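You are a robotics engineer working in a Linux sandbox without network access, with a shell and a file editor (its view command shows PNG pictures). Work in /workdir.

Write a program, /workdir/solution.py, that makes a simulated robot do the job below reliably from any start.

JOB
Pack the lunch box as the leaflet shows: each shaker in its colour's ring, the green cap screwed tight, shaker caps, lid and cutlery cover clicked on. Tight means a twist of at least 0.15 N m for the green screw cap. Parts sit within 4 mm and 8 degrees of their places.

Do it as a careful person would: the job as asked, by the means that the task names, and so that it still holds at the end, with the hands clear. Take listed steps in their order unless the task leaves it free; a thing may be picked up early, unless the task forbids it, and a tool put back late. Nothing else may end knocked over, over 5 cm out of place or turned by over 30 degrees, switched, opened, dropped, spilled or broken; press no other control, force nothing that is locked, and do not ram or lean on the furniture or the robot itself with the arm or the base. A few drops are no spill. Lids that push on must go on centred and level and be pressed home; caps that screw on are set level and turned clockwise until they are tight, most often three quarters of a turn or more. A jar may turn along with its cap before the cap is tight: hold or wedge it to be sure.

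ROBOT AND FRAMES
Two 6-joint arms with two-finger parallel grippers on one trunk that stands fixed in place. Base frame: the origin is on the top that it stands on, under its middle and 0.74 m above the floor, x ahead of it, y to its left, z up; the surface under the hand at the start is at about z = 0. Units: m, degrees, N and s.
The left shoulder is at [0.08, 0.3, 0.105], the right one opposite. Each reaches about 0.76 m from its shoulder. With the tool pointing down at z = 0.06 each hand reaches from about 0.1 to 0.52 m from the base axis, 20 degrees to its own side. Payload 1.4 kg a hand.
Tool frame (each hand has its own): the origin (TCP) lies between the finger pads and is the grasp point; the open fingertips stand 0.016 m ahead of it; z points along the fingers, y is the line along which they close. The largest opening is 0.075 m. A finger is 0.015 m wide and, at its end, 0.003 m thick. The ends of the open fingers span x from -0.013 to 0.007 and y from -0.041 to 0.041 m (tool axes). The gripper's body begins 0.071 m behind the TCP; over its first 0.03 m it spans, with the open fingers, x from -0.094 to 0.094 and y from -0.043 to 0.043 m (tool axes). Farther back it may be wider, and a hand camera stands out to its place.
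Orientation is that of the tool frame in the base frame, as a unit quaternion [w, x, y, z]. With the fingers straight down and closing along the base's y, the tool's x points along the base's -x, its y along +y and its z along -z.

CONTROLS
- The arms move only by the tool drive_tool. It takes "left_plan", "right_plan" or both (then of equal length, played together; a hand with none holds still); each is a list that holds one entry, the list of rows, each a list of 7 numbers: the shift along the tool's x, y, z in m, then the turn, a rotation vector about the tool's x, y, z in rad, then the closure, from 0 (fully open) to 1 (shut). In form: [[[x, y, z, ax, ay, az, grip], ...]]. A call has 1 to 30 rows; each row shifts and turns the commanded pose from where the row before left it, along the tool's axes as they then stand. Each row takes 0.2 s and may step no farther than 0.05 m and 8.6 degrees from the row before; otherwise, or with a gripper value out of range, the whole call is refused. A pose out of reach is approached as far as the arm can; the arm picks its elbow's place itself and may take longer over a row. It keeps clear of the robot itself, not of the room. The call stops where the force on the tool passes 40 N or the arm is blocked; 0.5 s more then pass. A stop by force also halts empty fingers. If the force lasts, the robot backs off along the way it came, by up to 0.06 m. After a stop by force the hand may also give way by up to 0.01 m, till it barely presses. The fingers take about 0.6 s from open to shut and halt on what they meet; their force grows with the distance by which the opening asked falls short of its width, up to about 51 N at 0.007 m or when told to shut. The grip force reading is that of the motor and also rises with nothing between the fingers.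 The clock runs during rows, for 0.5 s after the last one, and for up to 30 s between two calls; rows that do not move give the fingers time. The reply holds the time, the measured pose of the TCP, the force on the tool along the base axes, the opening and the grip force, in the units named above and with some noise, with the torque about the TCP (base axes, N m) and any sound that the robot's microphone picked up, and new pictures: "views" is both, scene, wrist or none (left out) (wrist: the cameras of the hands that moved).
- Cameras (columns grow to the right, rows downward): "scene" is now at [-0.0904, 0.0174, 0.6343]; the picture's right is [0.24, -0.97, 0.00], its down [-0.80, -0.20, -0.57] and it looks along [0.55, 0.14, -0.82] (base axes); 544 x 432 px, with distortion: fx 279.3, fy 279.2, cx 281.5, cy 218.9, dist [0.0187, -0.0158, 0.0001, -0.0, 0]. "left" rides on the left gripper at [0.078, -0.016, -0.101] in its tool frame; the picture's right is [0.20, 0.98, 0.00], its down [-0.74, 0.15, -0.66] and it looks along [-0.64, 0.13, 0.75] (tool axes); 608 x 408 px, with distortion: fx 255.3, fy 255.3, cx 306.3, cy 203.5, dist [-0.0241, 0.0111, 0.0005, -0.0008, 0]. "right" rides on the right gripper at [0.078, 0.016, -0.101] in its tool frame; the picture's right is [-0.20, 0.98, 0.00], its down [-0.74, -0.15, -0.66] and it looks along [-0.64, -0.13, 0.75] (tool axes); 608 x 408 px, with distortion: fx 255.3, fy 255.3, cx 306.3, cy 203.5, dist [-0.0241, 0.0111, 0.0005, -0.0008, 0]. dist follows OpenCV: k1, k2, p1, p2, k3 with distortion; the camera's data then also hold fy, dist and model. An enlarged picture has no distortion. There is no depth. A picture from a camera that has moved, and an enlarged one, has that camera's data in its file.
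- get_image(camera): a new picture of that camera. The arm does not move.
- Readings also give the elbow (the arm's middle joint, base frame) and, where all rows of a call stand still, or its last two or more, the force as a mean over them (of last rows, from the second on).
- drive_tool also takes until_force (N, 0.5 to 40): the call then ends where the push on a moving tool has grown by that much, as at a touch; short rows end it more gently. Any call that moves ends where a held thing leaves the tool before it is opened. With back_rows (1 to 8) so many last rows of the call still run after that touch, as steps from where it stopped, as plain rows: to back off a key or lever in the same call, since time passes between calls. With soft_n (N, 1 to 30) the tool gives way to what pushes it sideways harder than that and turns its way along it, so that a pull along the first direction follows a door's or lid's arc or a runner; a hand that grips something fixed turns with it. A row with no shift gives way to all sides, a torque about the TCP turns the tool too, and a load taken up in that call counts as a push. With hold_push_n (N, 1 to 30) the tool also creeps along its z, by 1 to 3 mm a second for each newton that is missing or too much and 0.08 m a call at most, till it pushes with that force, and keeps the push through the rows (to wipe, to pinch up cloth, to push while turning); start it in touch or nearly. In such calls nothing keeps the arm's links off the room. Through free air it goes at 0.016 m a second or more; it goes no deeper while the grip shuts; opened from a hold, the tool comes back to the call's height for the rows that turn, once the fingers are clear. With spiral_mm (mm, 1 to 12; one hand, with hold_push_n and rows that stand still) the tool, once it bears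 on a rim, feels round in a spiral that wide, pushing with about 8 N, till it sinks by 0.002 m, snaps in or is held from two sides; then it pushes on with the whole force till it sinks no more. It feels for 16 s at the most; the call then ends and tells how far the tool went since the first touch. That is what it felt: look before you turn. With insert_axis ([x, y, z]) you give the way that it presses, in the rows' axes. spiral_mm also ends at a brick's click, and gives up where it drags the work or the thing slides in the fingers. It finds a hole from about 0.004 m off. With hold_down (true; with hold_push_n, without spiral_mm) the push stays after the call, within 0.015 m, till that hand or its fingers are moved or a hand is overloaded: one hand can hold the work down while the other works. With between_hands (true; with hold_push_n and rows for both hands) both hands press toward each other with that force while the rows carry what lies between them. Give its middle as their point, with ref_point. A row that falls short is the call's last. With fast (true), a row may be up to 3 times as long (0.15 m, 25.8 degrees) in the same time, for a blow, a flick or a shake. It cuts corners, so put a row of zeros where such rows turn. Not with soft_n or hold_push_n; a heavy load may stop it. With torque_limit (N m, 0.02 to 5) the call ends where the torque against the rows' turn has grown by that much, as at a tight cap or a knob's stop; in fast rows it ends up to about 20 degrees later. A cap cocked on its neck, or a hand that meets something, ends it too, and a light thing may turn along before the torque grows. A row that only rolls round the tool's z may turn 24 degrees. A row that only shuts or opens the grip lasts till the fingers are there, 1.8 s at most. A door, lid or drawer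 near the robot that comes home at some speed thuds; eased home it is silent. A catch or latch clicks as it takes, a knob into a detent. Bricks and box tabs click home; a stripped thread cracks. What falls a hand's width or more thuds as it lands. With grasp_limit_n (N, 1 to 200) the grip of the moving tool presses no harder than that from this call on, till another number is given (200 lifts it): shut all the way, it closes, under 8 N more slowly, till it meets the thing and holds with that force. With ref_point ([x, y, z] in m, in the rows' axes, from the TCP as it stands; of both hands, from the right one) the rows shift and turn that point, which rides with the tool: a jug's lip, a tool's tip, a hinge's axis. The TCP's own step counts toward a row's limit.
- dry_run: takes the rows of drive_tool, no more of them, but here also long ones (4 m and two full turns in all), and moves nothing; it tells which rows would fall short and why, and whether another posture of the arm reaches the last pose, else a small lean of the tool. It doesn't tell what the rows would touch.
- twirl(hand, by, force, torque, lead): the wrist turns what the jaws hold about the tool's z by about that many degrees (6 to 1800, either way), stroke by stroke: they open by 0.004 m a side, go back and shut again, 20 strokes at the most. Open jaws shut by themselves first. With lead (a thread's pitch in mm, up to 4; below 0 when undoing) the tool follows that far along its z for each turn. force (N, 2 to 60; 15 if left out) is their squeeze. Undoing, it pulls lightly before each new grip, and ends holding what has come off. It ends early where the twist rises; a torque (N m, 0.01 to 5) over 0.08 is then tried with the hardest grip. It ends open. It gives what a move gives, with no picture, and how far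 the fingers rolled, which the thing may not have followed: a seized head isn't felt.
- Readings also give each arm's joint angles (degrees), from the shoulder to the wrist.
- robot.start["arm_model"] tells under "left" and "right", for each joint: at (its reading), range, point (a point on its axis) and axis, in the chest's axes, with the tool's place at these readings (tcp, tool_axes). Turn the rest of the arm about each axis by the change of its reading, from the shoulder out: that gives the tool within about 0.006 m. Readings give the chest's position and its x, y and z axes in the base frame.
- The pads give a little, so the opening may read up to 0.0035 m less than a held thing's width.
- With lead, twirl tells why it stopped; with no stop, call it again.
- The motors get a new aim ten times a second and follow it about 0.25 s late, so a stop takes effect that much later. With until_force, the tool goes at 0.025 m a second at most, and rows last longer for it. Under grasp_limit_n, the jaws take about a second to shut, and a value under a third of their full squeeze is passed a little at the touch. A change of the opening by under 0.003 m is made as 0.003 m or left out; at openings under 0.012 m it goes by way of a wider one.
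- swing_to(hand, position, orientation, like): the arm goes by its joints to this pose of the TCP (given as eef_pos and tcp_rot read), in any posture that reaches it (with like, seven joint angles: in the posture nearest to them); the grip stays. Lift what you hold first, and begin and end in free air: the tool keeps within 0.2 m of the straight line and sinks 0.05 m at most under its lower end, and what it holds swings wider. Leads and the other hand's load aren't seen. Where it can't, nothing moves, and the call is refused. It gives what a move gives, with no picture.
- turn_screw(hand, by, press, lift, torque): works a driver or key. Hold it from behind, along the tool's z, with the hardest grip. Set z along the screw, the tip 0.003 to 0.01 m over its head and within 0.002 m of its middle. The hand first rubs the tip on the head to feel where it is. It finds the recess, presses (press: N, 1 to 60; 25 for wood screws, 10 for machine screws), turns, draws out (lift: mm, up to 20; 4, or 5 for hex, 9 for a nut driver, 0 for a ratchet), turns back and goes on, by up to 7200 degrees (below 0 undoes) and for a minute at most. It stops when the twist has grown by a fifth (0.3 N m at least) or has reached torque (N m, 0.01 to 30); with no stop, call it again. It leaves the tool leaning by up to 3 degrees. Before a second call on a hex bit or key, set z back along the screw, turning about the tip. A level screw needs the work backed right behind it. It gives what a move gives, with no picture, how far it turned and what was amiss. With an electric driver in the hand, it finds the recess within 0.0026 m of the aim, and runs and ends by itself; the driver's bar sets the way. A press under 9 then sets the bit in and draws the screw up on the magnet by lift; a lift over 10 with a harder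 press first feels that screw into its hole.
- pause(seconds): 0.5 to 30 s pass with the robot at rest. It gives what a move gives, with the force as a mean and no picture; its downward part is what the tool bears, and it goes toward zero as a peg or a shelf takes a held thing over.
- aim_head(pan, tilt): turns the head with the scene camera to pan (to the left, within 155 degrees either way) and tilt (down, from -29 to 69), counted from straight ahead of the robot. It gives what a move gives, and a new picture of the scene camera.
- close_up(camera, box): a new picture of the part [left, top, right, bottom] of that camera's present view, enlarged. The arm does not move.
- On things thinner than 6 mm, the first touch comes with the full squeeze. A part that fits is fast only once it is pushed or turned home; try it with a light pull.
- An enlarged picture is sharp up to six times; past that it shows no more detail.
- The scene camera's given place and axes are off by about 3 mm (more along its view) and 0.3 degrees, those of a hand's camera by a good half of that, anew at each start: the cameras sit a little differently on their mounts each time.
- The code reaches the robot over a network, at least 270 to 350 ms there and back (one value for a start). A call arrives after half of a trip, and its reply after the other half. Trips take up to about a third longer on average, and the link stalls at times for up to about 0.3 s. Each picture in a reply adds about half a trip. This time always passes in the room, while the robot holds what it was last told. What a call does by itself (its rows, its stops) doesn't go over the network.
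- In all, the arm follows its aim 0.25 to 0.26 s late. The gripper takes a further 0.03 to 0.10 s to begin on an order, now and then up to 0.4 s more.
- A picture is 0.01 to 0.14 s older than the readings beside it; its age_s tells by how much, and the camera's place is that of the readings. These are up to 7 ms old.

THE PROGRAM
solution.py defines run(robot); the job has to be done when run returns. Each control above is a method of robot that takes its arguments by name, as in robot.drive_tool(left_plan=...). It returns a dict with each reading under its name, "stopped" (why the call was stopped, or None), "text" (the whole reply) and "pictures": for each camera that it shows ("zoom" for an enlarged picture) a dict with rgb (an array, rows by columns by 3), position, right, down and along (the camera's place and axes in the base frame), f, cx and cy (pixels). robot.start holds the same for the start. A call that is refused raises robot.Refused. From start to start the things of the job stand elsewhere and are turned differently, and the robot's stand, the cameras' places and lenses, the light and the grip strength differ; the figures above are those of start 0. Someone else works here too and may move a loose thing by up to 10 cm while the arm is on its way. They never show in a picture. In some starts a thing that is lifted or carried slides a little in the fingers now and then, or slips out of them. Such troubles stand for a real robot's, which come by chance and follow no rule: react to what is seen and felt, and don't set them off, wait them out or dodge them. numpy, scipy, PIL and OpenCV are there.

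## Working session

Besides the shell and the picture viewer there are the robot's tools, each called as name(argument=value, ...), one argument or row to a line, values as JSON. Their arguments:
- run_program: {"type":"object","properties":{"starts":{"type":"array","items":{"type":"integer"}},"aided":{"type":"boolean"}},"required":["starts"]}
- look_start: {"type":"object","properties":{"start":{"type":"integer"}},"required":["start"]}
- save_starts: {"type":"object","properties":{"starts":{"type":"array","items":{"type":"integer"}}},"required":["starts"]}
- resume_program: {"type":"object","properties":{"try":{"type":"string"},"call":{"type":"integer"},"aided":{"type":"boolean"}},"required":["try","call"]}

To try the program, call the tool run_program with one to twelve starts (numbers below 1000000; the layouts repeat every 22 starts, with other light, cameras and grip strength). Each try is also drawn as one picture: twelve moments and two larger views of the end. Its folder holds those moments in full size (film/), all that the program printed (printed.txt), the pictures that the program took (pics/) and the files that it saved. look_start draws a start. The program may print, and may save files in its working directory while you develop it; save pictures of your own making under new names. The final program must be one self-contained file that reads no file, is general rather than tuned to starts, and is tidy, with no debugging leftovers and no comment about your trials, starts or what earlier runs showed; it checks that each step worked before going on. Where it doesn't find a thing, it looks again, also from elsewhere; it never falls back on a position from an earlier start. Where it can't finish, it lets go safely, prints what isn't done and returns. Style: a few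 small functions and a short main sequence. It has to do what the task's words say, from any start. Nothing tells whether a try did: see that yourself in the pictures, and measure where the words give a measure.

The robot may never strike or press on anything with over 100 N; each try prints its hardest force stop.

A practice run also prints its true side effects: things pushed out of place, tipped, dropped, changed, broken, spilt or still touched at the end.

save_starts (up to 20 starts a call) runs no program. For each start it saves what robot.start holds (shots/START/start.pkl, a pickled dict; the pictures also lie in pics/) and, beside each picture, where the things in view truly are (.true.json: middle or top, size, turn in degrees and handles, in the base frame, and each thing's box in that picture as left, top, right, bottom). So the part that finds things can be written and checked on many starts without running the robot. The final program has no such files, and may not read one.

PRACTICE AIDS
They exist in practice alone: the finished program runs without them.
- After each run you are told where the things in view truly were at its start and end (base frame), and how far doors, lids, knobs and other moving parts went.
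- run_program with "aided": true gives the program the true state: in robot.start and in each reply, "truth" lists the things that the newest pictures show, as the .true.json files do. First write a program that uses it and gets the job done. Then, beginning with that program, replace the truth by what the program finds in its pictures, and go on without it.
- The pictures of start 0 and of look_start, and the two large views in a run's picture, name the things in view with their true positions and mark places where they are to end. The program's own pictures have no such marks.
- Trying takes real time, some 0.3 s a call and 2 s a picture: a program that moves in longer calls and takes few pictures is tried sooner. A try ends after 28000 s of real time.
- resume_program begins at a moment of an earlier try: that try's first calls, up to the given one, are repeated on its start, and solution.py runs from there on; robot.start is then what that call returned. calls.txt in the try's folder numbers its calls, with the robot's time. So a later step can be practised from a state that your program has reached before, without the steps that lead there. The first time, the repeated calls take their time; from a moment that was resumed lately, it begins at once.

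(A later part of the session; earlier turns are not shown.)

```bash
cd /workdir; wc -l src/*.py; cat src/l_moves.py
```

```text
    66 src/a_geometry.py
   118 src/b_solids.py
   119 src/c_parts.py
   203 src/d_fit.py
   100 src/e_kin.py
    75 src/f_search.py
   209 src/g_arm.py
   177 src/h_scene.py
   116 src/i_route.py
   119 src/j_calibrate.py
   130 src/k_plan.py
   643 src/l_moves.py
   127 src/m_job.py
  2202 total
# ---------------------------------------------------------------- keeping track of things

def refit(scene, part, view, loose, span, pivot=None, guess=None):
    """Fits a part to a picture; the box together with its dividers."""
    riders = [other for other in scene.parts.values() if other.carrier is part and other.kind.thin]
    solids = part.kind.solids + [Solid('white', carried(rider.offset, rider.kind.solids[0].points)) for rider in riders]
    guess = part.pose if guess is None else guess
    return Fit([view], solids, guess, loose, span, scene.bodies(part, *riders), pivot, 1500 if part.kind.radius > 70 else 500)


def lengthwise(scene, part, view, fit):
    """A long part fits fairly well by its sides alone. So unless a fit is good, other places along the part are tried."""
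    if fit.score > 0.87 or not part.kind.long:
        return fit
    guesses = (level(fit.pose, part.pose[2, 3]) @ shift(x=along) for along in (0, -11, 11, -22, 22, -33, 33))
    other = max((refit(scene, part, view, freedom(part, 4), 7, guess=guess) for guess in guesses), key=lambda each: each.score)
    note('  lengthwise', part.name, round(fit.score, 2), round(other.score, 2), twist(inv(fit.pose) @ other.pose).round(1))
    return other if other.score > fit.score + 0.08 else fit


def freedom(part, sideways):
    """How far a part that lies by itself may be from where it is thought to be."""
    if part.fallen:
        return 4, sideways, sideways, 8, 2, 0
    height = 10 if part.adrift else 2.5 if part.kind.soft else 1.2
    tilt = 0 if part.kind is TOMATO else 4 if part.adrift or part.kind is FRITTATA else 0.3 if part.kind.period else 0
    return sideways, sideways, height, tilt, tilt, 3 if part.kind.period else 0


def locate(scene, part, view):
    """Finds a part in a picture, where it was or else round about, and first what it rides on. Gives how far it was off."""
    expected, root, last = part.pose, part.root, part.root.pose
    fit = refit(scene, root, view, freedom(root, 2 * root.doubt), max(2 + 2 * root.doubt, 10 if root.kind in (BOX, LID) else 6))
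    if fit.score < 0.7:  # In an unusual posture the arm misjudges its height.
        wide = refit(scene, root, view, np.maximum(freedom(root, 7), (0, 0, 6, 0, 0, 0)), 12)
        note('  wide', root.name, round(fit.score, 2), round(wide.score, 2), twist(inv(root.pose) @ wide.pose).round(1))
        fit = wide if wide.score > fit.score + 0.12 else fit
    fit = lengthwise(scene, root, view, fit)
    if fit.score < (0.85 if root.adrift else 0.65) and (at := pick_out(scene, root, [view], 0, root.pose[:2, 3], 140)) is not None:
        note('  search', root.name, round(fit.score, 2), fit.count, twist(inv(root.pose) @ at).round(1))
        root.put(at)
        fit = max(fit, refit(scene, root, view, freedom(root, 3), 4), key=lambda each: each.score)
    if fit.score < (0.48 if apart(fit.pose, last) < 8 else 0.62) or fit.count < 25:
        note('  lost', root.name, round(fit.score, 2), fit.count)
        root.put(last)
        root.ghosts.append(last)
        root.lose()
        raise Trouble(f'the {root.name} is not where it was')
    root.put(fit.pose)
    root.doubt = 1.5
    note('  locate', root.name, round(fit.score, 2), fit.count, twist(inv(expected) @ part.pose).round(1))
    if part is not root:
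        part.put(refit(scene, part, view, (0.5, 0.5, 0.3, 0, 0, 0), 2).pose, part.carrier)
    return norm((part.pose - expected)[:3, 3])


def keep_up(scene, view):
    """Follows the loose things in a picture that someone has moved."""
    for part in scene.loose():
        if part.known and not part.kind.thin and in_sight(view, part, 300):
            fit = refit(scene, part, view, freedom(part, 2 * part.doubt), 2 + 2 * part.doubt)
            gone = fit.score < 0.35 and fit.count > 25
            if gone and (at := pick_out(scene, part, [view], SURE, part.pose[:2, 3], 120)) is not None:
                note('  moved', part.name, round(fit.score, 2), twist(inv(part.pose) @ at).round(1))
                part.put(at)
                part.doubt = 3


def check_hold(scene, part):
    """Finds how a part lies in the fingers. Gives whether the picture bears that out."""
    arm, kind = part.carrier, part.kind
    view = arm.look(part.hem if kind.radius < 70 else None)
    tilts = (1, 2, 1) if kind.height > 20 or kind.period else (0, 0, 0)
    loose = (2.5, 0.8, 0, 0, 0, 0) if kind is TOMATO else (2.5, 0.8, 2.5, *tilts)
    fit = refit(scene, part, view, loose, 5, arm.pose)
    if fit.score < 0.7:
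        wide = refit(scene, part, view, np.multiply(loose, (3, 1, 3, 1, 4, 1)), 12, arm.pose)
        fit = wide if wide.score > max(fit.score + 0.2, 0.65) else fit
    if not kind.period and not kind.soft and norm(fit.pose[:3, 3] - view.eye) < norm(part.pose[:3, 3] - view.eye) - 1:
        fit = refit(scene, part, view, (2.5, 0.8, 0.3, *tilts), 5, arm.pose @ turn(y=-38))  # Nothing slides toward the camera.
    scene.robot.keep(view, part, fit)
    note('  in hand', part.name, round(fit.score, 2), fit.count, twist(inv(arm.pose) @ fit.pose @ inv(part.offset)).round(1))
    if fit.score > 0.45:
        part.put(fit.pose, arm)
    return fit.score > 0.45 or kind is TOMATO


def slid(part):
    """How far along a held part the fingers are from where its hold has them."""
    return inv(part.offset)[0, 3] - part.hold.grasp[0, 3]


def sight_along(scene, part):
    """Finds a held divider by its top edge and near end. Gives whether its line is as it was, as it isn't after a slide."""
    arm, before, fits = part.carrier, part.pose, []
    corner = np.array([-part.kind.half, 0, part.kind.height])
    view = arm.look(carried(before, corner + [(x, 0, z) for x in (-12, 45) for z in (0, -36)]))
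    for along in (0, 14, -14, 28, 42):
        if not fits or fits[-1].score < 0.8:
            part.put(before @ shift(x=along), arm)
            for loose, span in (((0, 1, 0, 0.3, 0, 0.5), 4), ((6, 0, 0, 0, 0, 0), 12), ((1, 0.5, 0, 0.3, 0, 0.5), 3)):
                fit = refit(scene, part, view, loose, span, before @ shift(*part.hold.grasp[:3, 3]))
                part.put(fit.pose, arm)
            fits.append(fit)
    fit = max(fits, key=lambda each: each.score)
    part.put(fit.pose if fit.score > 0.5 else before, arm)
    along, aside, _ = carried(inv(before) @ fit.pose, corner) - corner
    scene.robot.keep(view, part, fit, before)
    note('  along', part.name, round(fit.score, 2), fit.count, round(along, 2), round(aside, 2), twist(inv(before) @ fit.pose).round(1), [round(each.score, 2) for each in fits])
    return fit.score > 0.6 and abs(aside) < 0.5 and abs(slid(part)) < 12


def blur(scene, arm, part, tool):
    """How loosely a picture taken with the tool at this pose would pin a part down."""
    view, held = copy(arm.frame), held_by(scene, arm)
    view.pose = tool @ arm.mount
    view.screens = hand_bodies(tool, arm.opening) + ([(held.kind.solids, tool @ held.offset)] if held else [])
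    outline = Outline(view, part.kind.solids[:1], part.pose, most=150)
    if outline.coloured.sum() < 15:
        return np.inf
    slope = outline.misses(part.pose)[1][outline.coloured]
    doubt = np.diag(inv(slope.T @ slope * min(20 / len(slope), 0.5) + np.diag([0.1, 0.1, 1, 5, 5, 1])))
    return np.sqrt(doubt[0] + doubt[1] + doubt[5] * np.radians(part.kind.radius) ** 2 * bool(part.kind.period))


def look_at(scene, arm, part, above, onward=SINK):
    """A picture of a part from a pose over it, or from the best pose near by if that one shows it badly."""
    best, middle = (blur(scene, arm, part, above) if ease(scene, arm, above, arm.gape) > 0 else np.inf, above), level(above)
    note('  blur', part.name, round(best[0], 2))
    if best[0] > (1 if part.kind.thin else 1.7):
        attitudes = [inv(middle) @ above] + [turn(x=180)] * (not held_by(scene, arm))
        tools = [middle @ turn(z=spin) @ shift(*aside) @ attitude for attitude in attitudes for spin in (0, 40, -40, 80, -80)
                 for aside in product((0, -50, 60, 150), (0, 70, -70, 150, -150), (15, 70))]
        gaps = room(scene, tools, *outfit(scene, arm), held_by(scene, arm))
        options = [(blur(scene, arm, part, tool) + norm(twist(inv(above) @ tool)) / 500, tool)
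                   for tool, gap in zip(tools, gaps) if gap > 10 and ease(scene, arm, tool, arm.gape) > 3]
        best = min([best, *options], key=lambda option: option[0])
        note('  side view', round(best[0], 2), twist(inv(middle) @ best[1] @ inv(above) @ middle).round())
    travel(scene, arm, best[1], onward=onward)
    view = arm.look()
    keep_up(scene, view)
    return view


def shown(scene, view, places):
    """Which of some places a picture shows."""
    view = copy(view)
    view.screens = [*view.screens, *scene.bodies(), (STAND, np.eye(4))]
    return view.inside(view.pixels(places)) & ~view.hidden(places)


def beneath(camera, places):
    """Which of some places a camera looks steeply down on. Seen from aside, a white thing in shade looks like the table."""
    return norm(places[:, :2] - camera[:2, 3], axis=1) < 0.55 * camera[2, 3]


def comb(scene, parts, views):
    """Looks the table over from the hands till some parts are found, first where no picture shows it yet."""
    places = np.array([(x, y, 15) for x in range(-110, 700, 25) for y in range(-900, 1000, 25)])
    places = places[(scene.beyond(places) < 120) & within_reach(places) & vacant(scene.bodies(), places)]
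    worth = np.where(np.any([shown(scene, view, places) for view in views], 0), 1.0, 40.0)
    options = [(arm, tool, seen & beneath(tool @ arm.mount, places))
               for arm in scene.arms for _, tool, seen in perches(scene, arm, places)]
    for _ in range(min(len(options), 24)):
        arm, tool, seen = options.pop(np.argmax([seen @ worth for _, _, seen in options]))
        with suppress(Trouble):
            arm.closure = 0.0
            travel(scene, arm, tool)
        views.append(arm.look())
        worth *= np.where(seen, np.where(shown(scene, views[-1], places), 0.2, 0.6), 1)
        find(scene, parts, views[-1:], 0.1, views[-1].eye[:2], 250)
        note('  comb', arm.hand, tool[:3, 3].round(), (worth > 9).sum(), [part.known for part in parts if not part.known or len(parts) < 3])
        if all(part.known for part in parts):
            return


def seek(scene, parts):
    """Finds those of some parts that are missing: from the head, with the arms in two postures, then from the hands.
    A find that isn't clear counts only when there is no better one."""
    def missing():
        return [part for part in parts if not part.known]

    views = survey(scene, missing(), [PARKED, TUCKED]) if missing() else []
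    if missing():
        comb(scene, missing(), views)
    find(scene, parts, views, -0.1, *scene.zone)
    if missing():
        raise Trouble('not found: ' + ', '.join(part.name for part in missing()))


# ---------------------------------------------------------------- picking up and putting down

def poise(scene, part, at, hold):
    """The tool's pose for a hold on a part at a pose, and the pose clear above that."""
    cost, tool = stance(scene, part, at, hold)
    if cost > 130:
        raise Trouble(f'the {hold.arm.hand} hand cannot get there with the {part.name}')
    return tool, shift(z=headroom(scene, part, at)) @ tool


def widest(scene, part, hold, tool):
    """The opening that leaves the fingers most play between a part and what is round it."""
    def play(opening):
        gap = room(scene, [tool, shift(z=12) @ tool], *hand_points(hold.arm.hand, opening), part).min()
        guard = min(crowding(hold.arm.solve(shift(z=up) @ tool), opening) for up in (0, 20, 40))
        return min(gap + 2.5, guard - 2, (opening - hold.width) / 2) + 0.03 * opening

    in_tray = part.kind in CUTLERY and part.pose[2, 3] > 50
    return hold.width + 3 if in_tray else max(np.minimum(hold.gape + np.arange(0, 13, 2), WIDEST), key=play)


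def approach(scene, part, hold):
    """Brings the open hand over a part, following it if it has been moved. Gives the tool's pose for the grip."""
    arm, off = hold.arm, np.inf
    for _ in range(6):
        tool, above = poise(scene, part, part.steady, hold)
        if off > 15:
            arm.closure = 1 - min(hold.gape + 25, WIDEST) / WIDEST
            off = locate(scene, part, look_at(scene, arm, part, above))
            continue
        arm.closure = 1 - widest(scene, part, hold, tool) / WIDEST
        travel(scene, arm, above, 1.5)
        if part.kind.thin or blur(scene, arm, part, arm.pose) > 3:
            return tool
        before = part.steady
        off = locate(scene, part, arm.look(part.hem if part.kind.radius < 70 else None))
        if off < 3:
            return part.steady @ inv(before) @ tool
    raise Trouble(f'the {part.name} does not keep its place')


def has(hold):
    """Whether the fingers feel something that fits a hold."""
    return hold.arm.clench > 0.7 and hold.arm.opening > max(hold.width - 4.5, 1.2)


def attach(scene, part, hold, tool):
    """Counts a part as held, by fingers that were to close at the pose `tool`."""
    miss = inv(hold.arm.pose) @ tool
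    part.carrier, part.offset, part.hold, part.adrift = hold.arm, shift(miss[0, 3], 0, miss[2, 3]) @ inv(hold.grasp), hold, False
    if part.kind.thin:
        sight_along(scene, part)


def clasp(part, hold):
    """Shuts the fingers on a part. On a soft one they are sent no farther than its width, as a step begun in touch would
    bruise it. They pass that width by more or less, so they open and try again till they feel enough."""
    if not part.kind.soft:
        return hold.arm.grip(0, part.kind.force)
    for count in range(13):
        hold.arm.grip(hold.width - 0.7 * max(count - 8, 0), part.kind.force)
        note('  clasp', count, round(hold.arm.opening, 1), hold.arm.clench)
        if hold.arm.clench > max((part.kind is FRITTATA) * (3 - 0.2 * count), 1.5):
            return
        hold.arm.grip(hold.gape + (3, 1, 0)[count % 3], part.kind.force)


def reach_down(part, arm, tool):
    """Lowers the open fingers round a part; anew if the joints jerk past the pose and the fingertips could catch what
    lies under the part. Gives whether they got there."""
    for up in (0, 1, 2):
        if up:
            arm.slide(shift(z=16) @ tool)
        short = arm.settle(shift(z=up) @ tool, part.kind.soft) + up
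        arm.relax()
        if part.kind not in (TOMATO, *CUTLERY) or arm.pose[2, 3] > tool[2, 3] - 2.6:
            break
        note('  too deep', round(arm.pose[2, 3] - tool[2, 3], 1))
    return short < 4.5


def take(scene, part, hold):
    """Takes hold of a part where it lies."""
    arm = hold.arm
< truncated lines 290-357 >
...ool)
    arm.grip(0, part.kind.force)
    if not has(hold):
        raise Trouble(f'the {part.name} has fallen over')
    attach(scene, part, hold, tool)
    arm.slide(shift(z=headroom(scene, part, part.pose)) @ tool)


def free_hands(scene, but=None):
    """After trouble: puts back what a hand still holds, and gives up as lost what it doesn't hold any more."""
    for arm in scene.arms:
        if part := held_by(scene, arm):
            arm.relax()
            if not has(part.hold):
                part.lose(0)
                arm.grip(WIDEST)
            elif part is not but:
                set_down(scene, part, part.origin)


def draw_near(scene, part):
    """Draws a part that no hand can take toward the nearer arm, with the shut fingertips pressing on the edge of its top."""
    arm = min(scene.arms, key=lambda each: norm(part.pose[:3, 3] - foot(each.hand)))
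    top, sole, options = np.maximum(part.kind.solids[0].points.max(0) - (14, 12, 0), 0), part.kind.hem * (1, 1, 0), []
    spots = carried(part.pose, [top * (i, j, 1) for i, j in product((-1, 0, 1), repeat=2) if i or j])
    for spot in sorted(spots, key=lambda each: norm(each - foot(arm.hand)))[:4]:
        outward = heading(spot - foot(arm.hand))
        for tilt, roll, veer, far in product((25, 35, 45, 52, 58), (0, 90, -90), (0, 20, -20, 40, -40), (110, 75, 45)):
            tool = pose(spot, (0, 0, outward)) @ turn(y=-tilt) @ DOWN @ pose((0, 0, -16), (0, 0, roll))
            pull = turn(z=outward + veer) @ shift(x=-far) @ turn(z=-outward - veer)
            tools = [shift(z=35) @ tool, shift(z=-4) @ tool, pull @ tool]
            if min(ease(scene, arm, each, 0) for each in tools) > 2:
                gap = min(room(scene, tools, *hand_points(arm.hand, 0), part).min(),
                          room(scene, [pull @ part.pose @ shift(z=3)], sole, np.full(len(sole), 2), part)[0])
                tried = sum(norm(twist(inv(old) @ tools[0])) < 20 for old in part.pulls)
                lever = abs(np.cross(pull[:3, 3], spot - part.pose[:3, 3])[2]) / far
                cost = tilt / 10 + abs(veer) / 20 - far / 15 + lever / 20 + 2 * max(8 - gap, 0) + 3 * tried
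                options += [(cost, tools[0], pull)] * bool(gap > 1)
    if not options or part.kind.thin or part.kind.height > part.kind.radius:
        part.ghosts += [part.pose] if part.doubt > 5 else []
        part.lose()
        raise Trouble(f'no hand can get at the {part.name}')
    _, above, pull = min(options, key=lambda option: option[0])
    before = level(part.pose)
    note('draw', _, arm.solve(above).round(), above[:3, 3].round(), pull[:2, 3].round())
    if locate(scene, part, look_at(scene, arm, part, above)) < 15:
        above = level(part.pose) @ inv(before) @ above
        arm.grip(0, 50)
        travel(scene, arm, above, 3)
        arm.slide(shift(z=-35) @ above, 4)
        arm.press(6)
        arm.slide(pull @ arm.tool(arm.goal), 6)
        arm.relax()
        arm.slide(shift(z=40) @ arm.tool(arm.goal))
        part.put(pull @ part.pose)
        part.failures.clear()
        part.pulls.append(above)
        locate(scene, part, look_at(scene, arm, part, arm.tool(arm.goal)))


def shove_plan(scene, cost):
    """A hold on the box and a pose to slide it to by that hold, where it costs clearly less than now; or None."""
    box = scene['box']
    inside = [part for part in scene.parts.values() if part.root is box]
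    start, takes = level(box.pose, 0), rated(scene, box, level(box.pose, 0), holds(scene, box))
    moves = np.array(list(product(range(-108, 109, 12), range(-108, 109, 12), range(-100, 101, 10))))
    moves = moves[norm(moves[:, :2], axis=1) < 115]
    costs = cost(np.array([start @ pose((x, y, 0), (0, 0, angle)) for x, y, angle in moves])) + 0.1 * norm(moves, axis=1)
    rim = np.concatenate([np.c_[BOX.solids[0].rim(80)[0], np.full(80, z)] for z in (5, 16)])
    least = min(room(scene, [start], rim, np.zeros(len(rim)), *inside)[0], 8) - 1
    for x, y, angle in moves[np.argsort(costs)[:(costs < 0.7 * cost(start[None])[0]).sum()]]:
        way = np.array([start @ pose((share * x, share * y, 0), (0, 0, share * angle)) for share in np.linspace(1, 0, 9)])
        if all(room(scene, part, rim, np.zeros(len(rim)), *inside).min() > gap for part, gap in ((way[:1], 12), (way, least))):
            for _, hold in takes[:8]:
                tools = way @ hold.grasp
                if min(ease(scene, hold.arm, tool, hold.gape) for tool in [shift(z=35) @ tools[0], *tools]) > 2 and \
                        room(scene, tools, *hand_points(hold.arm.hand, hold.gape), *inside).min() > 5:
                    return hold, way[0]


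def make_room(scene, places):
    """Slides the box by its wall, if places in it lie too near an arm's foot or too far from both."""
    box = scene['box']

    def awkward(poses):
        points = places @ poses[:, :3, :3].transpose(0, 2, 1) + poses[:, None, :3, 3]
        return np.min([stretch(arm, points, 190, 400) for arm in scene.arms], 0).max(1)

    if awkward(box.pose[None])[0] > 28 and (found := shove_plan(scene, awkward)):
        (hold, end), start = found, box.pose
        note('room', twist(inv(start) @ end).round(), awkward(np.array([start, end])).round(), hold.arm.hand, hold.tilt)
        take(scene, box, hold)
        try:
            if apart(box.pose, start) < 10:
                way = twist(inv(level(box.pose)) @ level(end, box.pose[2, 3] + 0.5))
                hold.arm.follow([hold.arm.solve(level(box.pose) @ pose(share * way[:3], share * way[3:]) @ inv(box.offset))
                                 for share in np.linspace(0, 1, 40)[1:]])
        finally:
            let_go(scene, box)
        box.put(level(box.pose, 0))
        box.doubt = 3


# ---------------------------------------------------------------- fitting parts

# No ring or seat leads these to their places. So far off they may seem to lie.
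UNGUIDED = {FRITTATA: 3.1, ICE_PACK: 3.1, SPOON: 4, FORK: 4}


def slant(part, target):
    """The direction in which a part goes in at first."""
    return target[:3, :3] @ (-6.6 * part.kind.thin, 0, -10)


def aim_at(scene, part, step):
    """Carries a part over its place and measures both. Gives the part's target, turned as suits the hand."""
    arm, base = part.carrier, scene[step.base]
    for _ in range(4):
        tool, above = poise(scene, part, base.pose @ step.offset, part.hold)
        offset = inv(base.pose) @ tool @ inv(part.hold.grasp)
        view = look_at(scene, arm, base.root, above, slant(part, base.pose @ offset))
        if not has(part.hold) or not part.kind.thin and not check_hold(scene, part):
            raise Trouble(f'the {part.name} has slipped in the fingers')
        before = base.pose
        off = locate(scene, base, view)
        if part.kind in (LID, COVER) and off < 5:
            base.put(before)
        if off < 15:
            if not part.kind.thin or sight_along(scene, part):
                return base.pose @ offset
            regrip(scene, part)
    raise Trouble(f'the {part.name} cannot be lined up with the {base.name}')


def proud(part, target):
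    """How high a held part stands above its target."""
    return part.pose[2, 3] - target[2, 3]


def rest(scene, part, target):
    """Whether a part is down, or the fingertips are if they stand out beneath it."""
    return proud(part, target) + min(carried(inv(part.offset), PAD)[:, 2].min(), 0) < 4.5


def seat(scene, part, target):
    """Presses a part into its slots or its ring. On the ring's rim it feels for the way in."""
    arm = part.carrier
    if proud(part, target) > 4 and not part.kind.thin:
        arm.feel()
        note('  felt', twist(inv(target) @ part.pose).round(1))
        check_hold(scene, part)
    for force in (6, 12):
        if proud(part, target) > 1:
            arm.press(force)
    return proud(part, target) < 4 and lean(part.pose) < 8


def push_home(part, target):
    """Presses a part harder and harder, unless it stands on a rim. Gives whether it has snapped."""
    arm = part.carrier
    with suppress(Trouble):
        for force in (8, 14, 20, 26, 31, 36, 42):
            if arm.snapped or not -12 < proud(part, target) < (12 if force == 8 else 4.5):
                break
            arm.press(force)
            note('  press', force, twist(inv(target) @ part.pose).round(1), arm.load)
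    return arm.snapped


def click(scene, part, target):
    """Presses a part on till it snaps. If it doesn't, the hand feels for the way in and presses again."""
    if not push_home(part, target):
        part.carrier.relax()
        if proud(part, target) < 12:
            part.carrier.feel()
            note('  felt', twist(inv(target) @ part.pose).round(1))
    return push_home(part, target)


def stroke(part, target, grasp, force):
    """Turns a held cap once under a push, and takes a new grip for the next turn. Gives the torque that it took."""
    arm, torque = part.carrier, 0
    with suppress(Trouble):
        arm.press(force)
        arm.slide(target @ turn(z=-STROKE) @ grasp, 4)
        torque = arm.torque
        note('  turn', force, arm.torque, round(twist(arm.pose @ inv(arm.tool(arm.goal)))[5], 2), twist(inv(target) @ part.pose).round(1), arm.robot.last[arm.hand + '_contact_force'])
    return torque


def screw(scene, part, target):
    """Screws a cap on in short strokes, pressing so that its pot stays put, till the wrist feels that it is tight."""
    arm, torques = part.carrier, [0, 0]
    arm.press(5)
    if proud(part, target) > 8:
        return False
    grasp = shift(z=1.5) @ inv(level(part.pose)) @ arm.pose
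    for count in range(18):
        torques.append(stroke(part, target, grasp, 26 if torques[-1] > 0.12 or count > 11 else 14))
        if min(torques[-2:]) > 0.13 and torques[-1] > 0.28 or min(torques[-4:]) > 0.16:
            return True
        arm.relax()
        arm.grip(part.hold.width + 7)
        arm.slide(target @ turn(z=STROKE) @ grasp, 8)
        arm.grip(0, part.kind.force)
    return False


def lower(part, tools):
    """Takes the tool that holds a part through some poses and toward the last. Gives whether it wasn't held up on the way."""
    arm = part.carrier
    for tool in tools[:-1]:
        arm.slide(tool, 3)
        note('    at', twist(inv(tool) @ arm.pose).round(1))
        if arm.pose[2, 3] > tool[2, 3] + 9:
            return False
    arm.settle(tools[-1], part.kind.soft)
    return True


def astray(scene, step):
    """How far a picture shows a part that is down, between the fingers, to lie beside its place, if nothing guides it."""
    part, base = scene[step.part], scene[step.base]
    arm = part.carrier
    if part.kind in CUTLERY:  # Fingertips that stand out beneath it hold it above the floor.
        arm.relax()
        arm.grip(part.hold.gape, part.kind.force)
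    if part.kind in UNGUIDED:
        view = arm.look()
        under = refit(scene, base, view, freedom(base, 2), 9)
        place = under.pose @ step.offset
        guess = shift(z=0.3 - proud(part, place)) @ part.pose
        fit = Fit([view], part.kind.solids, guess, (2, 2, 0.6, 1.5, 1.5, 2), 6, scene.bodies(part))
        note('  astray', round(under.score, 2), round(fit.score, 2), twist(inv(place) @ fit.pose)[:3].round(1), twist(inv(base.pose) @ under.pose).round(1))
        if min(under.score, fit.score) > 0.6:
            return (fit.pose - place)[:2, 3]
    return np.zeros(2)


def insert(scene, part, step):
    """Lowers a held part into its place and makes it fast. Tries again where it catches on a rim or lands beside it."""
    arm, trim = part.carrier, np.zeros(2)
    for attempt, nudge in enumerate((0, 0, 1.4, -1.4)):
        nudge *= part.kind.thin or part.kind in CUTLERY and not trim.any()
        target = shift(*trim) @ aim_at(scene, part, step) @ shift(y=nudge)
        tools = [target @ offset @ inv(part.offset) for offset in (*way_in(part.kind), shift())]
        above = shift(z=max(target[2, 3] + headroom(scene, part, target) - (tools[0] @ part.offset)[2, 3], 0)) @ tools[0]
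        travel(scene, arm, above, 0.8, slant(part, target))
        arm.snapped = False
        if lower(part, tools) and step.finish(scene, part, target):
            note('  down', twist(inv(target) @ part.pose).round(1), twist(inv(scene[step.base].pose @ step.offset) @ part.pose)[:3].round(1))
            off = astray(scene, step)
            if norm(off) < (2.1, 2.6, 3.1, np.inf)[attempt] + 0.3 * (part.kind in CUTLERY):
                return
            trim = trim - 0.7 * off
            if part.kind in CUTLERY:
                clasp(part, part.hold)
        note('  caught', twist(inv(target) @ part.pose).round(1))
        arm.relax()
        arm.slide(above)
        scene[step.base].root.doubt = 4
        if part.kind.thin:
            regrip(scene, part)
    part.failures.append((arm.hand, part.hold.tilt))
    raise Trouble(f'the {part.name} does not go into its place')


def measure(scene, step, views):
    """Where the clearest of some pictures shows a part that has been put in, and whether that is off its place."""
    part, base = scene[step.part], scene[step.base]
    loose = np.array([2.5, 2.5, 1, 2, 2, 4]) * (1, 1, 1, part.kind is not TOMATO, part.kind is not TOMATO, part.kind.period > 0)
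    at, score = part.pose, None
    for view in views:
        guess = at if score and score > 0.6 else part.pose
        flat, free = (Fit([view], part.kind.solids, guess, loose * (1, 1, play, play, play, 1), span, scene.bodies(part))
                      for play, span in ((0.25, 4.5), (1, 8)))
        fit = free if free.score > flat.score + 0.07 else flat  # A shaded end can pass for a raised one.
        if fit.count >= 25 and (score is None or fit.score > score - 0.05):
            at, score = fit.pose, fit.score
    place = part.like(base.pose @ step.offset)
    at = shift(z=max(place[2, 3] - at[2, 3], 0)) @ at
    off = twist(inv(place) @ at)
    note('  verify', part.name, score and round(score, 2), fit.count, off.round(1), twist(inv(base.pose @ step.offset) @ at)[:2].round(1))
    far, askew = (UNGUIDED[part.kind], 6.5) if part.kind in UNGUIDED else (4.6, 8)
    return at, score is not None and (score < 0.35 or norm(off[:2]) > far or off[2] > 3.8 or norm(off[3:]) > askew)


def verify(scene, step):
    """Looks at a part with the hand that put it in, and counts it as loose again if it isn't in its place."""
    part, base = scene[step.part], scene[step.base]
    view = look_at(scene, part.hold.arm, part, base.pose @ part.lookout)
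    locate(scene, base, view)
    at, amiss = measure(scene, step, [view])
    if amiss:
        at, amiss = measure(scene, step, [view, part.hold.arm.look(part.hem)])
    if amiss:
        scene.done.discard(part.name)
        part.put(at)
        part.adrift, part.doubt = proud(part, base.pose @ step.offset) > 2.5 or lean(at) > 3, 4
        raise Trouble(f'the {part.name} does not sit right')
    if step.finish is rest:
        part.put(level(at, (base.pose @ step.offset)[2, 3]), base)
```

```bash
cd /workdir; cat src/m_job.py; cat src/h_scene.py
```

```text
# ---------------------------------------------------------------- the job

# What goes where, in the leaflet's order: the part, its base, its pose on the base, and how it is made fast.
Step = namedtuple('Step', 'part base offset finish')
STEPS = [
    Step('long divider', 'box', shift(z=FLOOR), seat),
    Step('short divider', 'box', pose((0, 0, FLOOR), (0, 0, 90)), seat),
    Step('frittata 1', 'box', shift(-81.5, -ROW, FLOOR), rest),
    Step('frittata 2', 'box', shift(-30.5, -ROW, FLOOR), rest),
    Step('ice pack', 'box', shift(-55.75, ROW, FLOOR), rest),
    *(Step(f'tomato {k + 1}', 'box', shift(x, -ROW, FLOOR), rest) for k, x in enumerate(SEATS_X)),
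    Step('pepper shaker', 'box', shift(PEPPER_X, ROW, FLOOR), seat),
    Step('salt shaker', 'box', shift(SALT_X, ROW, FLOOR), seat),
    Step('pot', 'box', shift(POT_X, ROW, FLOOR), seat),
    Step('black cap', 'pepper shaker', shift(z=36), click),
    Step('white cap', 'salt shaker', shift(z=36), click),
    Step('green cap', 'pot', shift(z=34), screw),
    Step('lid', 'box', shift(z=34), click),
    Step('spoon', 'lid', shift(0, 13.3, 25), rest),
    Step('fork', 'lid', shift(0, -13.3, 25), rest),
    Step('cover', 'lid', shift(z=32.5), click),
]


def get_ready(scene):
    """Finds the things, and measures the arms' errors on them."""
    survey(scene, scene.parts.values(), [PARKED])
    scene.stake_out()
    scene['box'].period = 180
    for arm in scene.arms:
        calibrate(scene, arm)
    with suppress(Trouble):
        seek(scene, scene.loose())


def inspect(scene, base):
    """Looks from the head whether what lies loose in a base is still in its place, and closer where it seems not to be."""
    for arm in scene.arms:
        stow(scene, arm, PARKED)
    view, = head_view(scene, heading(base.pose[:, 3] - HEAD), lambda whole: [whole.crop(base.hem)])
    before, base.doubt = base.pose, 5
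    moved = locate(scene, base, view) > 15
    doubtful = [step for step in STEPS if step.base == base.name and step.finish is rest and measure(scene, step, [view])[1]]
    base.put(base.pose if moved else before)
    base.doubt = 7 if moved else 2
    for step in doubtful:
        verify(scene, step)


def bring(scene, step):
    """Gets a part into a hand that can take it to its place, by way of the table if it needs another hold."""
    part, base = scene[step.part], scene[step.base]
    for _ in range(5):
        hold, spot = plan(scene, part, base.pose @ step.offset)
        if hold is None or part.kind in (LID, COVER) and part.failures and stretch(hold.arm, part.pose[:, 3], 0, 480):
            draw_near(scene, part)
            continue
        if part.kind in (LID, COVER) and spot is None:  # In the hand it will hide most of its base.
            locate(scene, base, look_at(scene, hold.arm, base, poise(scene, part, base.pose @ step.offset, hold)[1]))
        fetch(scene, part, hold)
        if spot is None:
            return
        set_down(scene, part, spot)
    raise Trouble(f'the {part.name} needs too many holds')


def pack(scene, step):
    """Takes one part to its place."""
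    part, base = scene[step.part], scene[step.base]
    if part.carrier not in scene.arms:
        if part.kind in (LID, COVER):
            inspect(scene, base)
        elif base.kind is BOX:
            make_room(scene, np.array([each.offset[:3, 3] for each in STEPS if each.base == 'box' and each.part not in scene.done]))
        bring(scene, step)
    insert(scene, part, step)
    let_go(scene, part, base)
    part.put(part.like(base.pose @ step.offset), base)
    scene.done.add(part.name)
    if part.kind is LID:
        part.put(base.pose @ step.offset)
        base.put(base.pose, part)
    elif step.finish in (rest, seat):
        part.lookout = inv(base.pose) @ part.hold.arm.tool(part.hold.arm.goal)
        verify(scene, step)


def work(scene):
    """Does the steps in their order, each again after trouble, till all are done or one has failed too often."""
    troubles = []
    while (step := next((step for step in STEPS if step.part not in scene.done), None)) and troubles.count(step.part) < 10:
        note('---', step.part, '#', scene.robot.n)
        for arm in scene.arms:
            arm.aim = None
        try:
            free_hands(scene, scene[step.part].kind.thin and troubles.count(step.part) % 4 < 3 and scene[step.part])
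            seek(scene, [scene[step.base].root, scene[step.part]])
            pack(scene, step)
            scene.robot.mark(scene, step)
        except Exception as trouble:
            note(*[] if isinstance(trouble, Trouble) else [__import__('traceback').format_exc()])
            print('Trouble:', trouble)
            troubles.append(step.part)


def finish(scene):
    """Empties the hands, takes them clear, and tells what is left."""
    for _ in range(3):
        try:
            free_hands(scene)
            for arm in scene.arms:
                stow(scene, arm)
            break
        except Exception as trouble:
            print('Trouble:', trouble)
    left = [step.part for step in STEPS if step.part not in scene.done]
    print('Not done: ' + ', '.join(left) if left else 'The lunch box is packed.')


def run(robot):
    scene = Scene(robot)
    try:
        get_ready(scene)
        work(scene)
    except Exception as trouble:
        print('Trouble:', trouble)
    finish(scene)
# ---------------------------------------------------------------- the scene

SURE = 0.15  # A find is beyond doubt with so much more than its kind's merit.


class Part:
    """A thing in the room. It rides on its carrier, a part or an arm, if it has one.

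    `doubt` is how far off its place may be. One that is `adrift` has been lost and may lie on anything; `ghosts` are
    the places where it was looked for in vain."""

    def __init__(self, name, kind):
        self.name, self.kind, self.carrier, self.offset = name, kind, None, shift(z=kind.foot)
        self.found, self.adrift, self.doubt, self.ghosts, self.pulls = False, False, 7.0, [], []
        self.period, self.hold, self.origin, self.lookout, self.failures = kind.period, None, None, None, []

    @property
    def root(self):
        return self.carrier.root if isinstance(self.carrier, Part) else self

    @property
    def known(self):
        return self.root.found

    @property
    def pose(self):
        return self.offset if self.carrier is None else self.carrier.pose @ self.offset

    @property
    def fallen(self):
        return lean(self.pose) > 60

    @property
    def footing(self):
        """The level pose under it."""
        return level(self.pose, self.pose[2, 3] - self.kind.half * self.fallen)

    @property
    def steady(self):
        """Its pose to plan a grip for: level unless it clearly leans, with the same place for the fingers."""
        lift = shift(z=np.mean(self.kind.pads))
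        return self.pose if lean(self.pose) > 6 else level(self.pose @ lift) @ inv(lift)

    @property
    def body(self):
        return self.kind.solids, self.pose

    @property
    def hem(self):
        return carried(self.pose, self.kind.hem)

    def put(self, at, carrier=None):
        self.found, self.carrier, self.offset = True, carrier, at if carrier is None else inv(carrier.pose) @ at

    def lose(self, z=None):
        self.put(level(self.footing, max(self.footing[2, 3], 0) if z is None else z))
        self.found, self.adrift, self.doubt = False, True, 7.0

    def like(self, at):
        """Of the poses that look the same as this one, the one nearest to the part's present heading."""
        off = heading(at[:, 0]) - heading(self.pose[:, 0])
        return at @ turn(z=(wrapped(off, self.period) if self.period else 0) - off)


class Scene:
    """The robot and what it knows of the things round it."""

    def __init__(self, robot):
        self.robot = robot
        self.arms = [Arm(robot, hand) for hand in SIDE]
        self.parts = {name: Part(name, kind) for name, kind in THINGS.items()}
        self.done, self.borders = set(), None

    def __getitem__(self, name):
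        return self.parts[name]

    @property
    def zone(self):
        """The middle and the radius of where the things of the job may lie, which is before their leaflet."""
        leaflet = self['leaflet']
        return (carried(leaflet.pose, (-200, 0, 0))[:2], 660) if leaflet.known else ((250, 0), 1000)

    def bodies(self, *but):
        return [part.body for part in self.parts.values() if part.known and part not in but]

    def loose(self):
        """The things of the job that lie by themselves."""
        return [part for part in self.parts.values() if part.kind.holds and part.carrier is None]

    def stake_out(self):
        """Takes the stretch of table that the things of the job lie on as the one to work in."""
        self.borders = ConvexHull(np.concatenate([part.hem[:, :2] for part in self.loose() if part.known])).equations

    def beyond(self, points):
        return (points[..., :2] @ self.borders[:, :2].T + self.borders[:, 2]).max(-1)


def ground(scene, part, at):
    """The height of what a part would lie on at this place."""
    flat = [other.body for other in scene.parts.values() if other.known and other.kind in (TRAY, DISH, BOX, LID, COVER)]
    return max(100 - cast(flat, np.r_[at[:2, 3], 100], np.array([[0, 0, -1.0]]))[0][0], 0) if part.kind.small else at[2, 3]


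def pick_out(scene, part, views, surer=0.0, around=(250, 0), radius=1000):
    """Where some pictures show a part lying, apart from other things that are known; None if they don't."""
    kind, best, found = part.kind, part.kind.merit + surer, None
    taken = [other.body for other in scene.parts.values() if other is not part and other.known
             and (other.kind.solids[0].colour == kind.solids[0].colour or other.kind in (LEAFLET, BOARD) or other.kind.small)]
    for shape in (kind, kind.on_side) if part.adrift and kind in (POT, SALT, PEPPER, FRITTATA) else (kind,):
        for merit, at, view in search(views, shape, part.footing[2, 3], np.array(around), radius, taken):
            sight = view.eye - at[:3, 3]
            at = shift(*sight * (ground(scene, part, at) - at[2, 3]) / sight[2]) @ at
            at = part.like(at) if shape is kind else at @ kind.toppled
            merit -= 0.17 * any(apart(at, ghost) < 20 for ghost in part.ghosts)
            if merit > best:
                best, found = merit, at
    return found


def find(scene, parts, views, *zone):
    """Puts those of some parts that are missing where the pictures show them."""
    for part in parts:
        if not part.known and (at := pick_out(scene, part, views, *zone)) is not None:
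            part.put(at)


def orient(scene, views):
    """Takes the empty box to lie end for end, if its white and black rings show clearly better that way."""
    def merit(at):
        fits = (Fit([view], BOX.solids[1:5], at, (3, 3, 0, 0, 0, 0), 4, [(BOX.solids[:1], at)], most=150) for view in views)
        return max(fit.score * min(fit.count / 50, 1) for fit in fits)

    box = scene['box']
    if box.known and not scene.done and merit(box.pose @ turn(z=180)) > max(merit(box.pose) + 0.3, 0.58):
        box.put(box.pose @ turn(z=180))


def head_view(scene, pan, crops):
    """Enlarged pictures from the head at this pan. `crops` gives their boxes for the whole picture."""
    whole = View(scene.robot.aim_head(pan=pan, tilt=58)['pictures']['scene'])
    views = [View(scene.robot.close_up(camera='scene', box=box)['pictures']['zoom']) for box in crops(whole)]
    for view in views:
        view.screens = [body for arm in scene.arms for body in arm.bodies()]
    return views


def halves(view):
    boxes = (np.tile(view.centre, 2) + view.focal[0] * np.array([-0.35, y - 0.28, 0.35, y + 0.28]) for y in (-0.24, 0.24))
    return [[int(edge) for edge in box] for box in boxes]


def survey(scene, parts, postures):
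    """Looks the table over from the head for these parts, with the arms out of the way in some postures.
    Gives the pictures."""
    views, leaflet = [], scene['leaflet']
    for posture in postures:
        for arm in scene.arms:
            stow(scene, arm, posture)
        views += [view for pan in (-70, -42, -14, 70, 42, 14) for view in head_view(scene, pan, halves)]
    arms = [view.screens for view in views]
    for part in parts:
        for view, screens in zip(views, arms):
            view.screens = screens + [leaflet.body] * leaflet.known
        if part.name == 'rack':
            for _, at, _ in search(views, RACKED, 0, np.zeros(2), 1200)[:1]:
                part.put(at)
                scene['long divider'].put(at @ shift(0, 22, 6))
                scene['short divider'].put(at @ shift(0, -22, 6))
        elif part.name == 'rest':
            if scene['fork'].known:
                part.put(level(scene['fork'].pose, 0) @ shift(y=26.5))
        else:
            if part.adrift:
                find(scene, [part], views, SURE, part.pose[:2, 3], 150)
            find(scene, [part], views, *((SURE, *scene.zone) if part.kind.holds else ()))
    orient(scene, views)
    return views
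```

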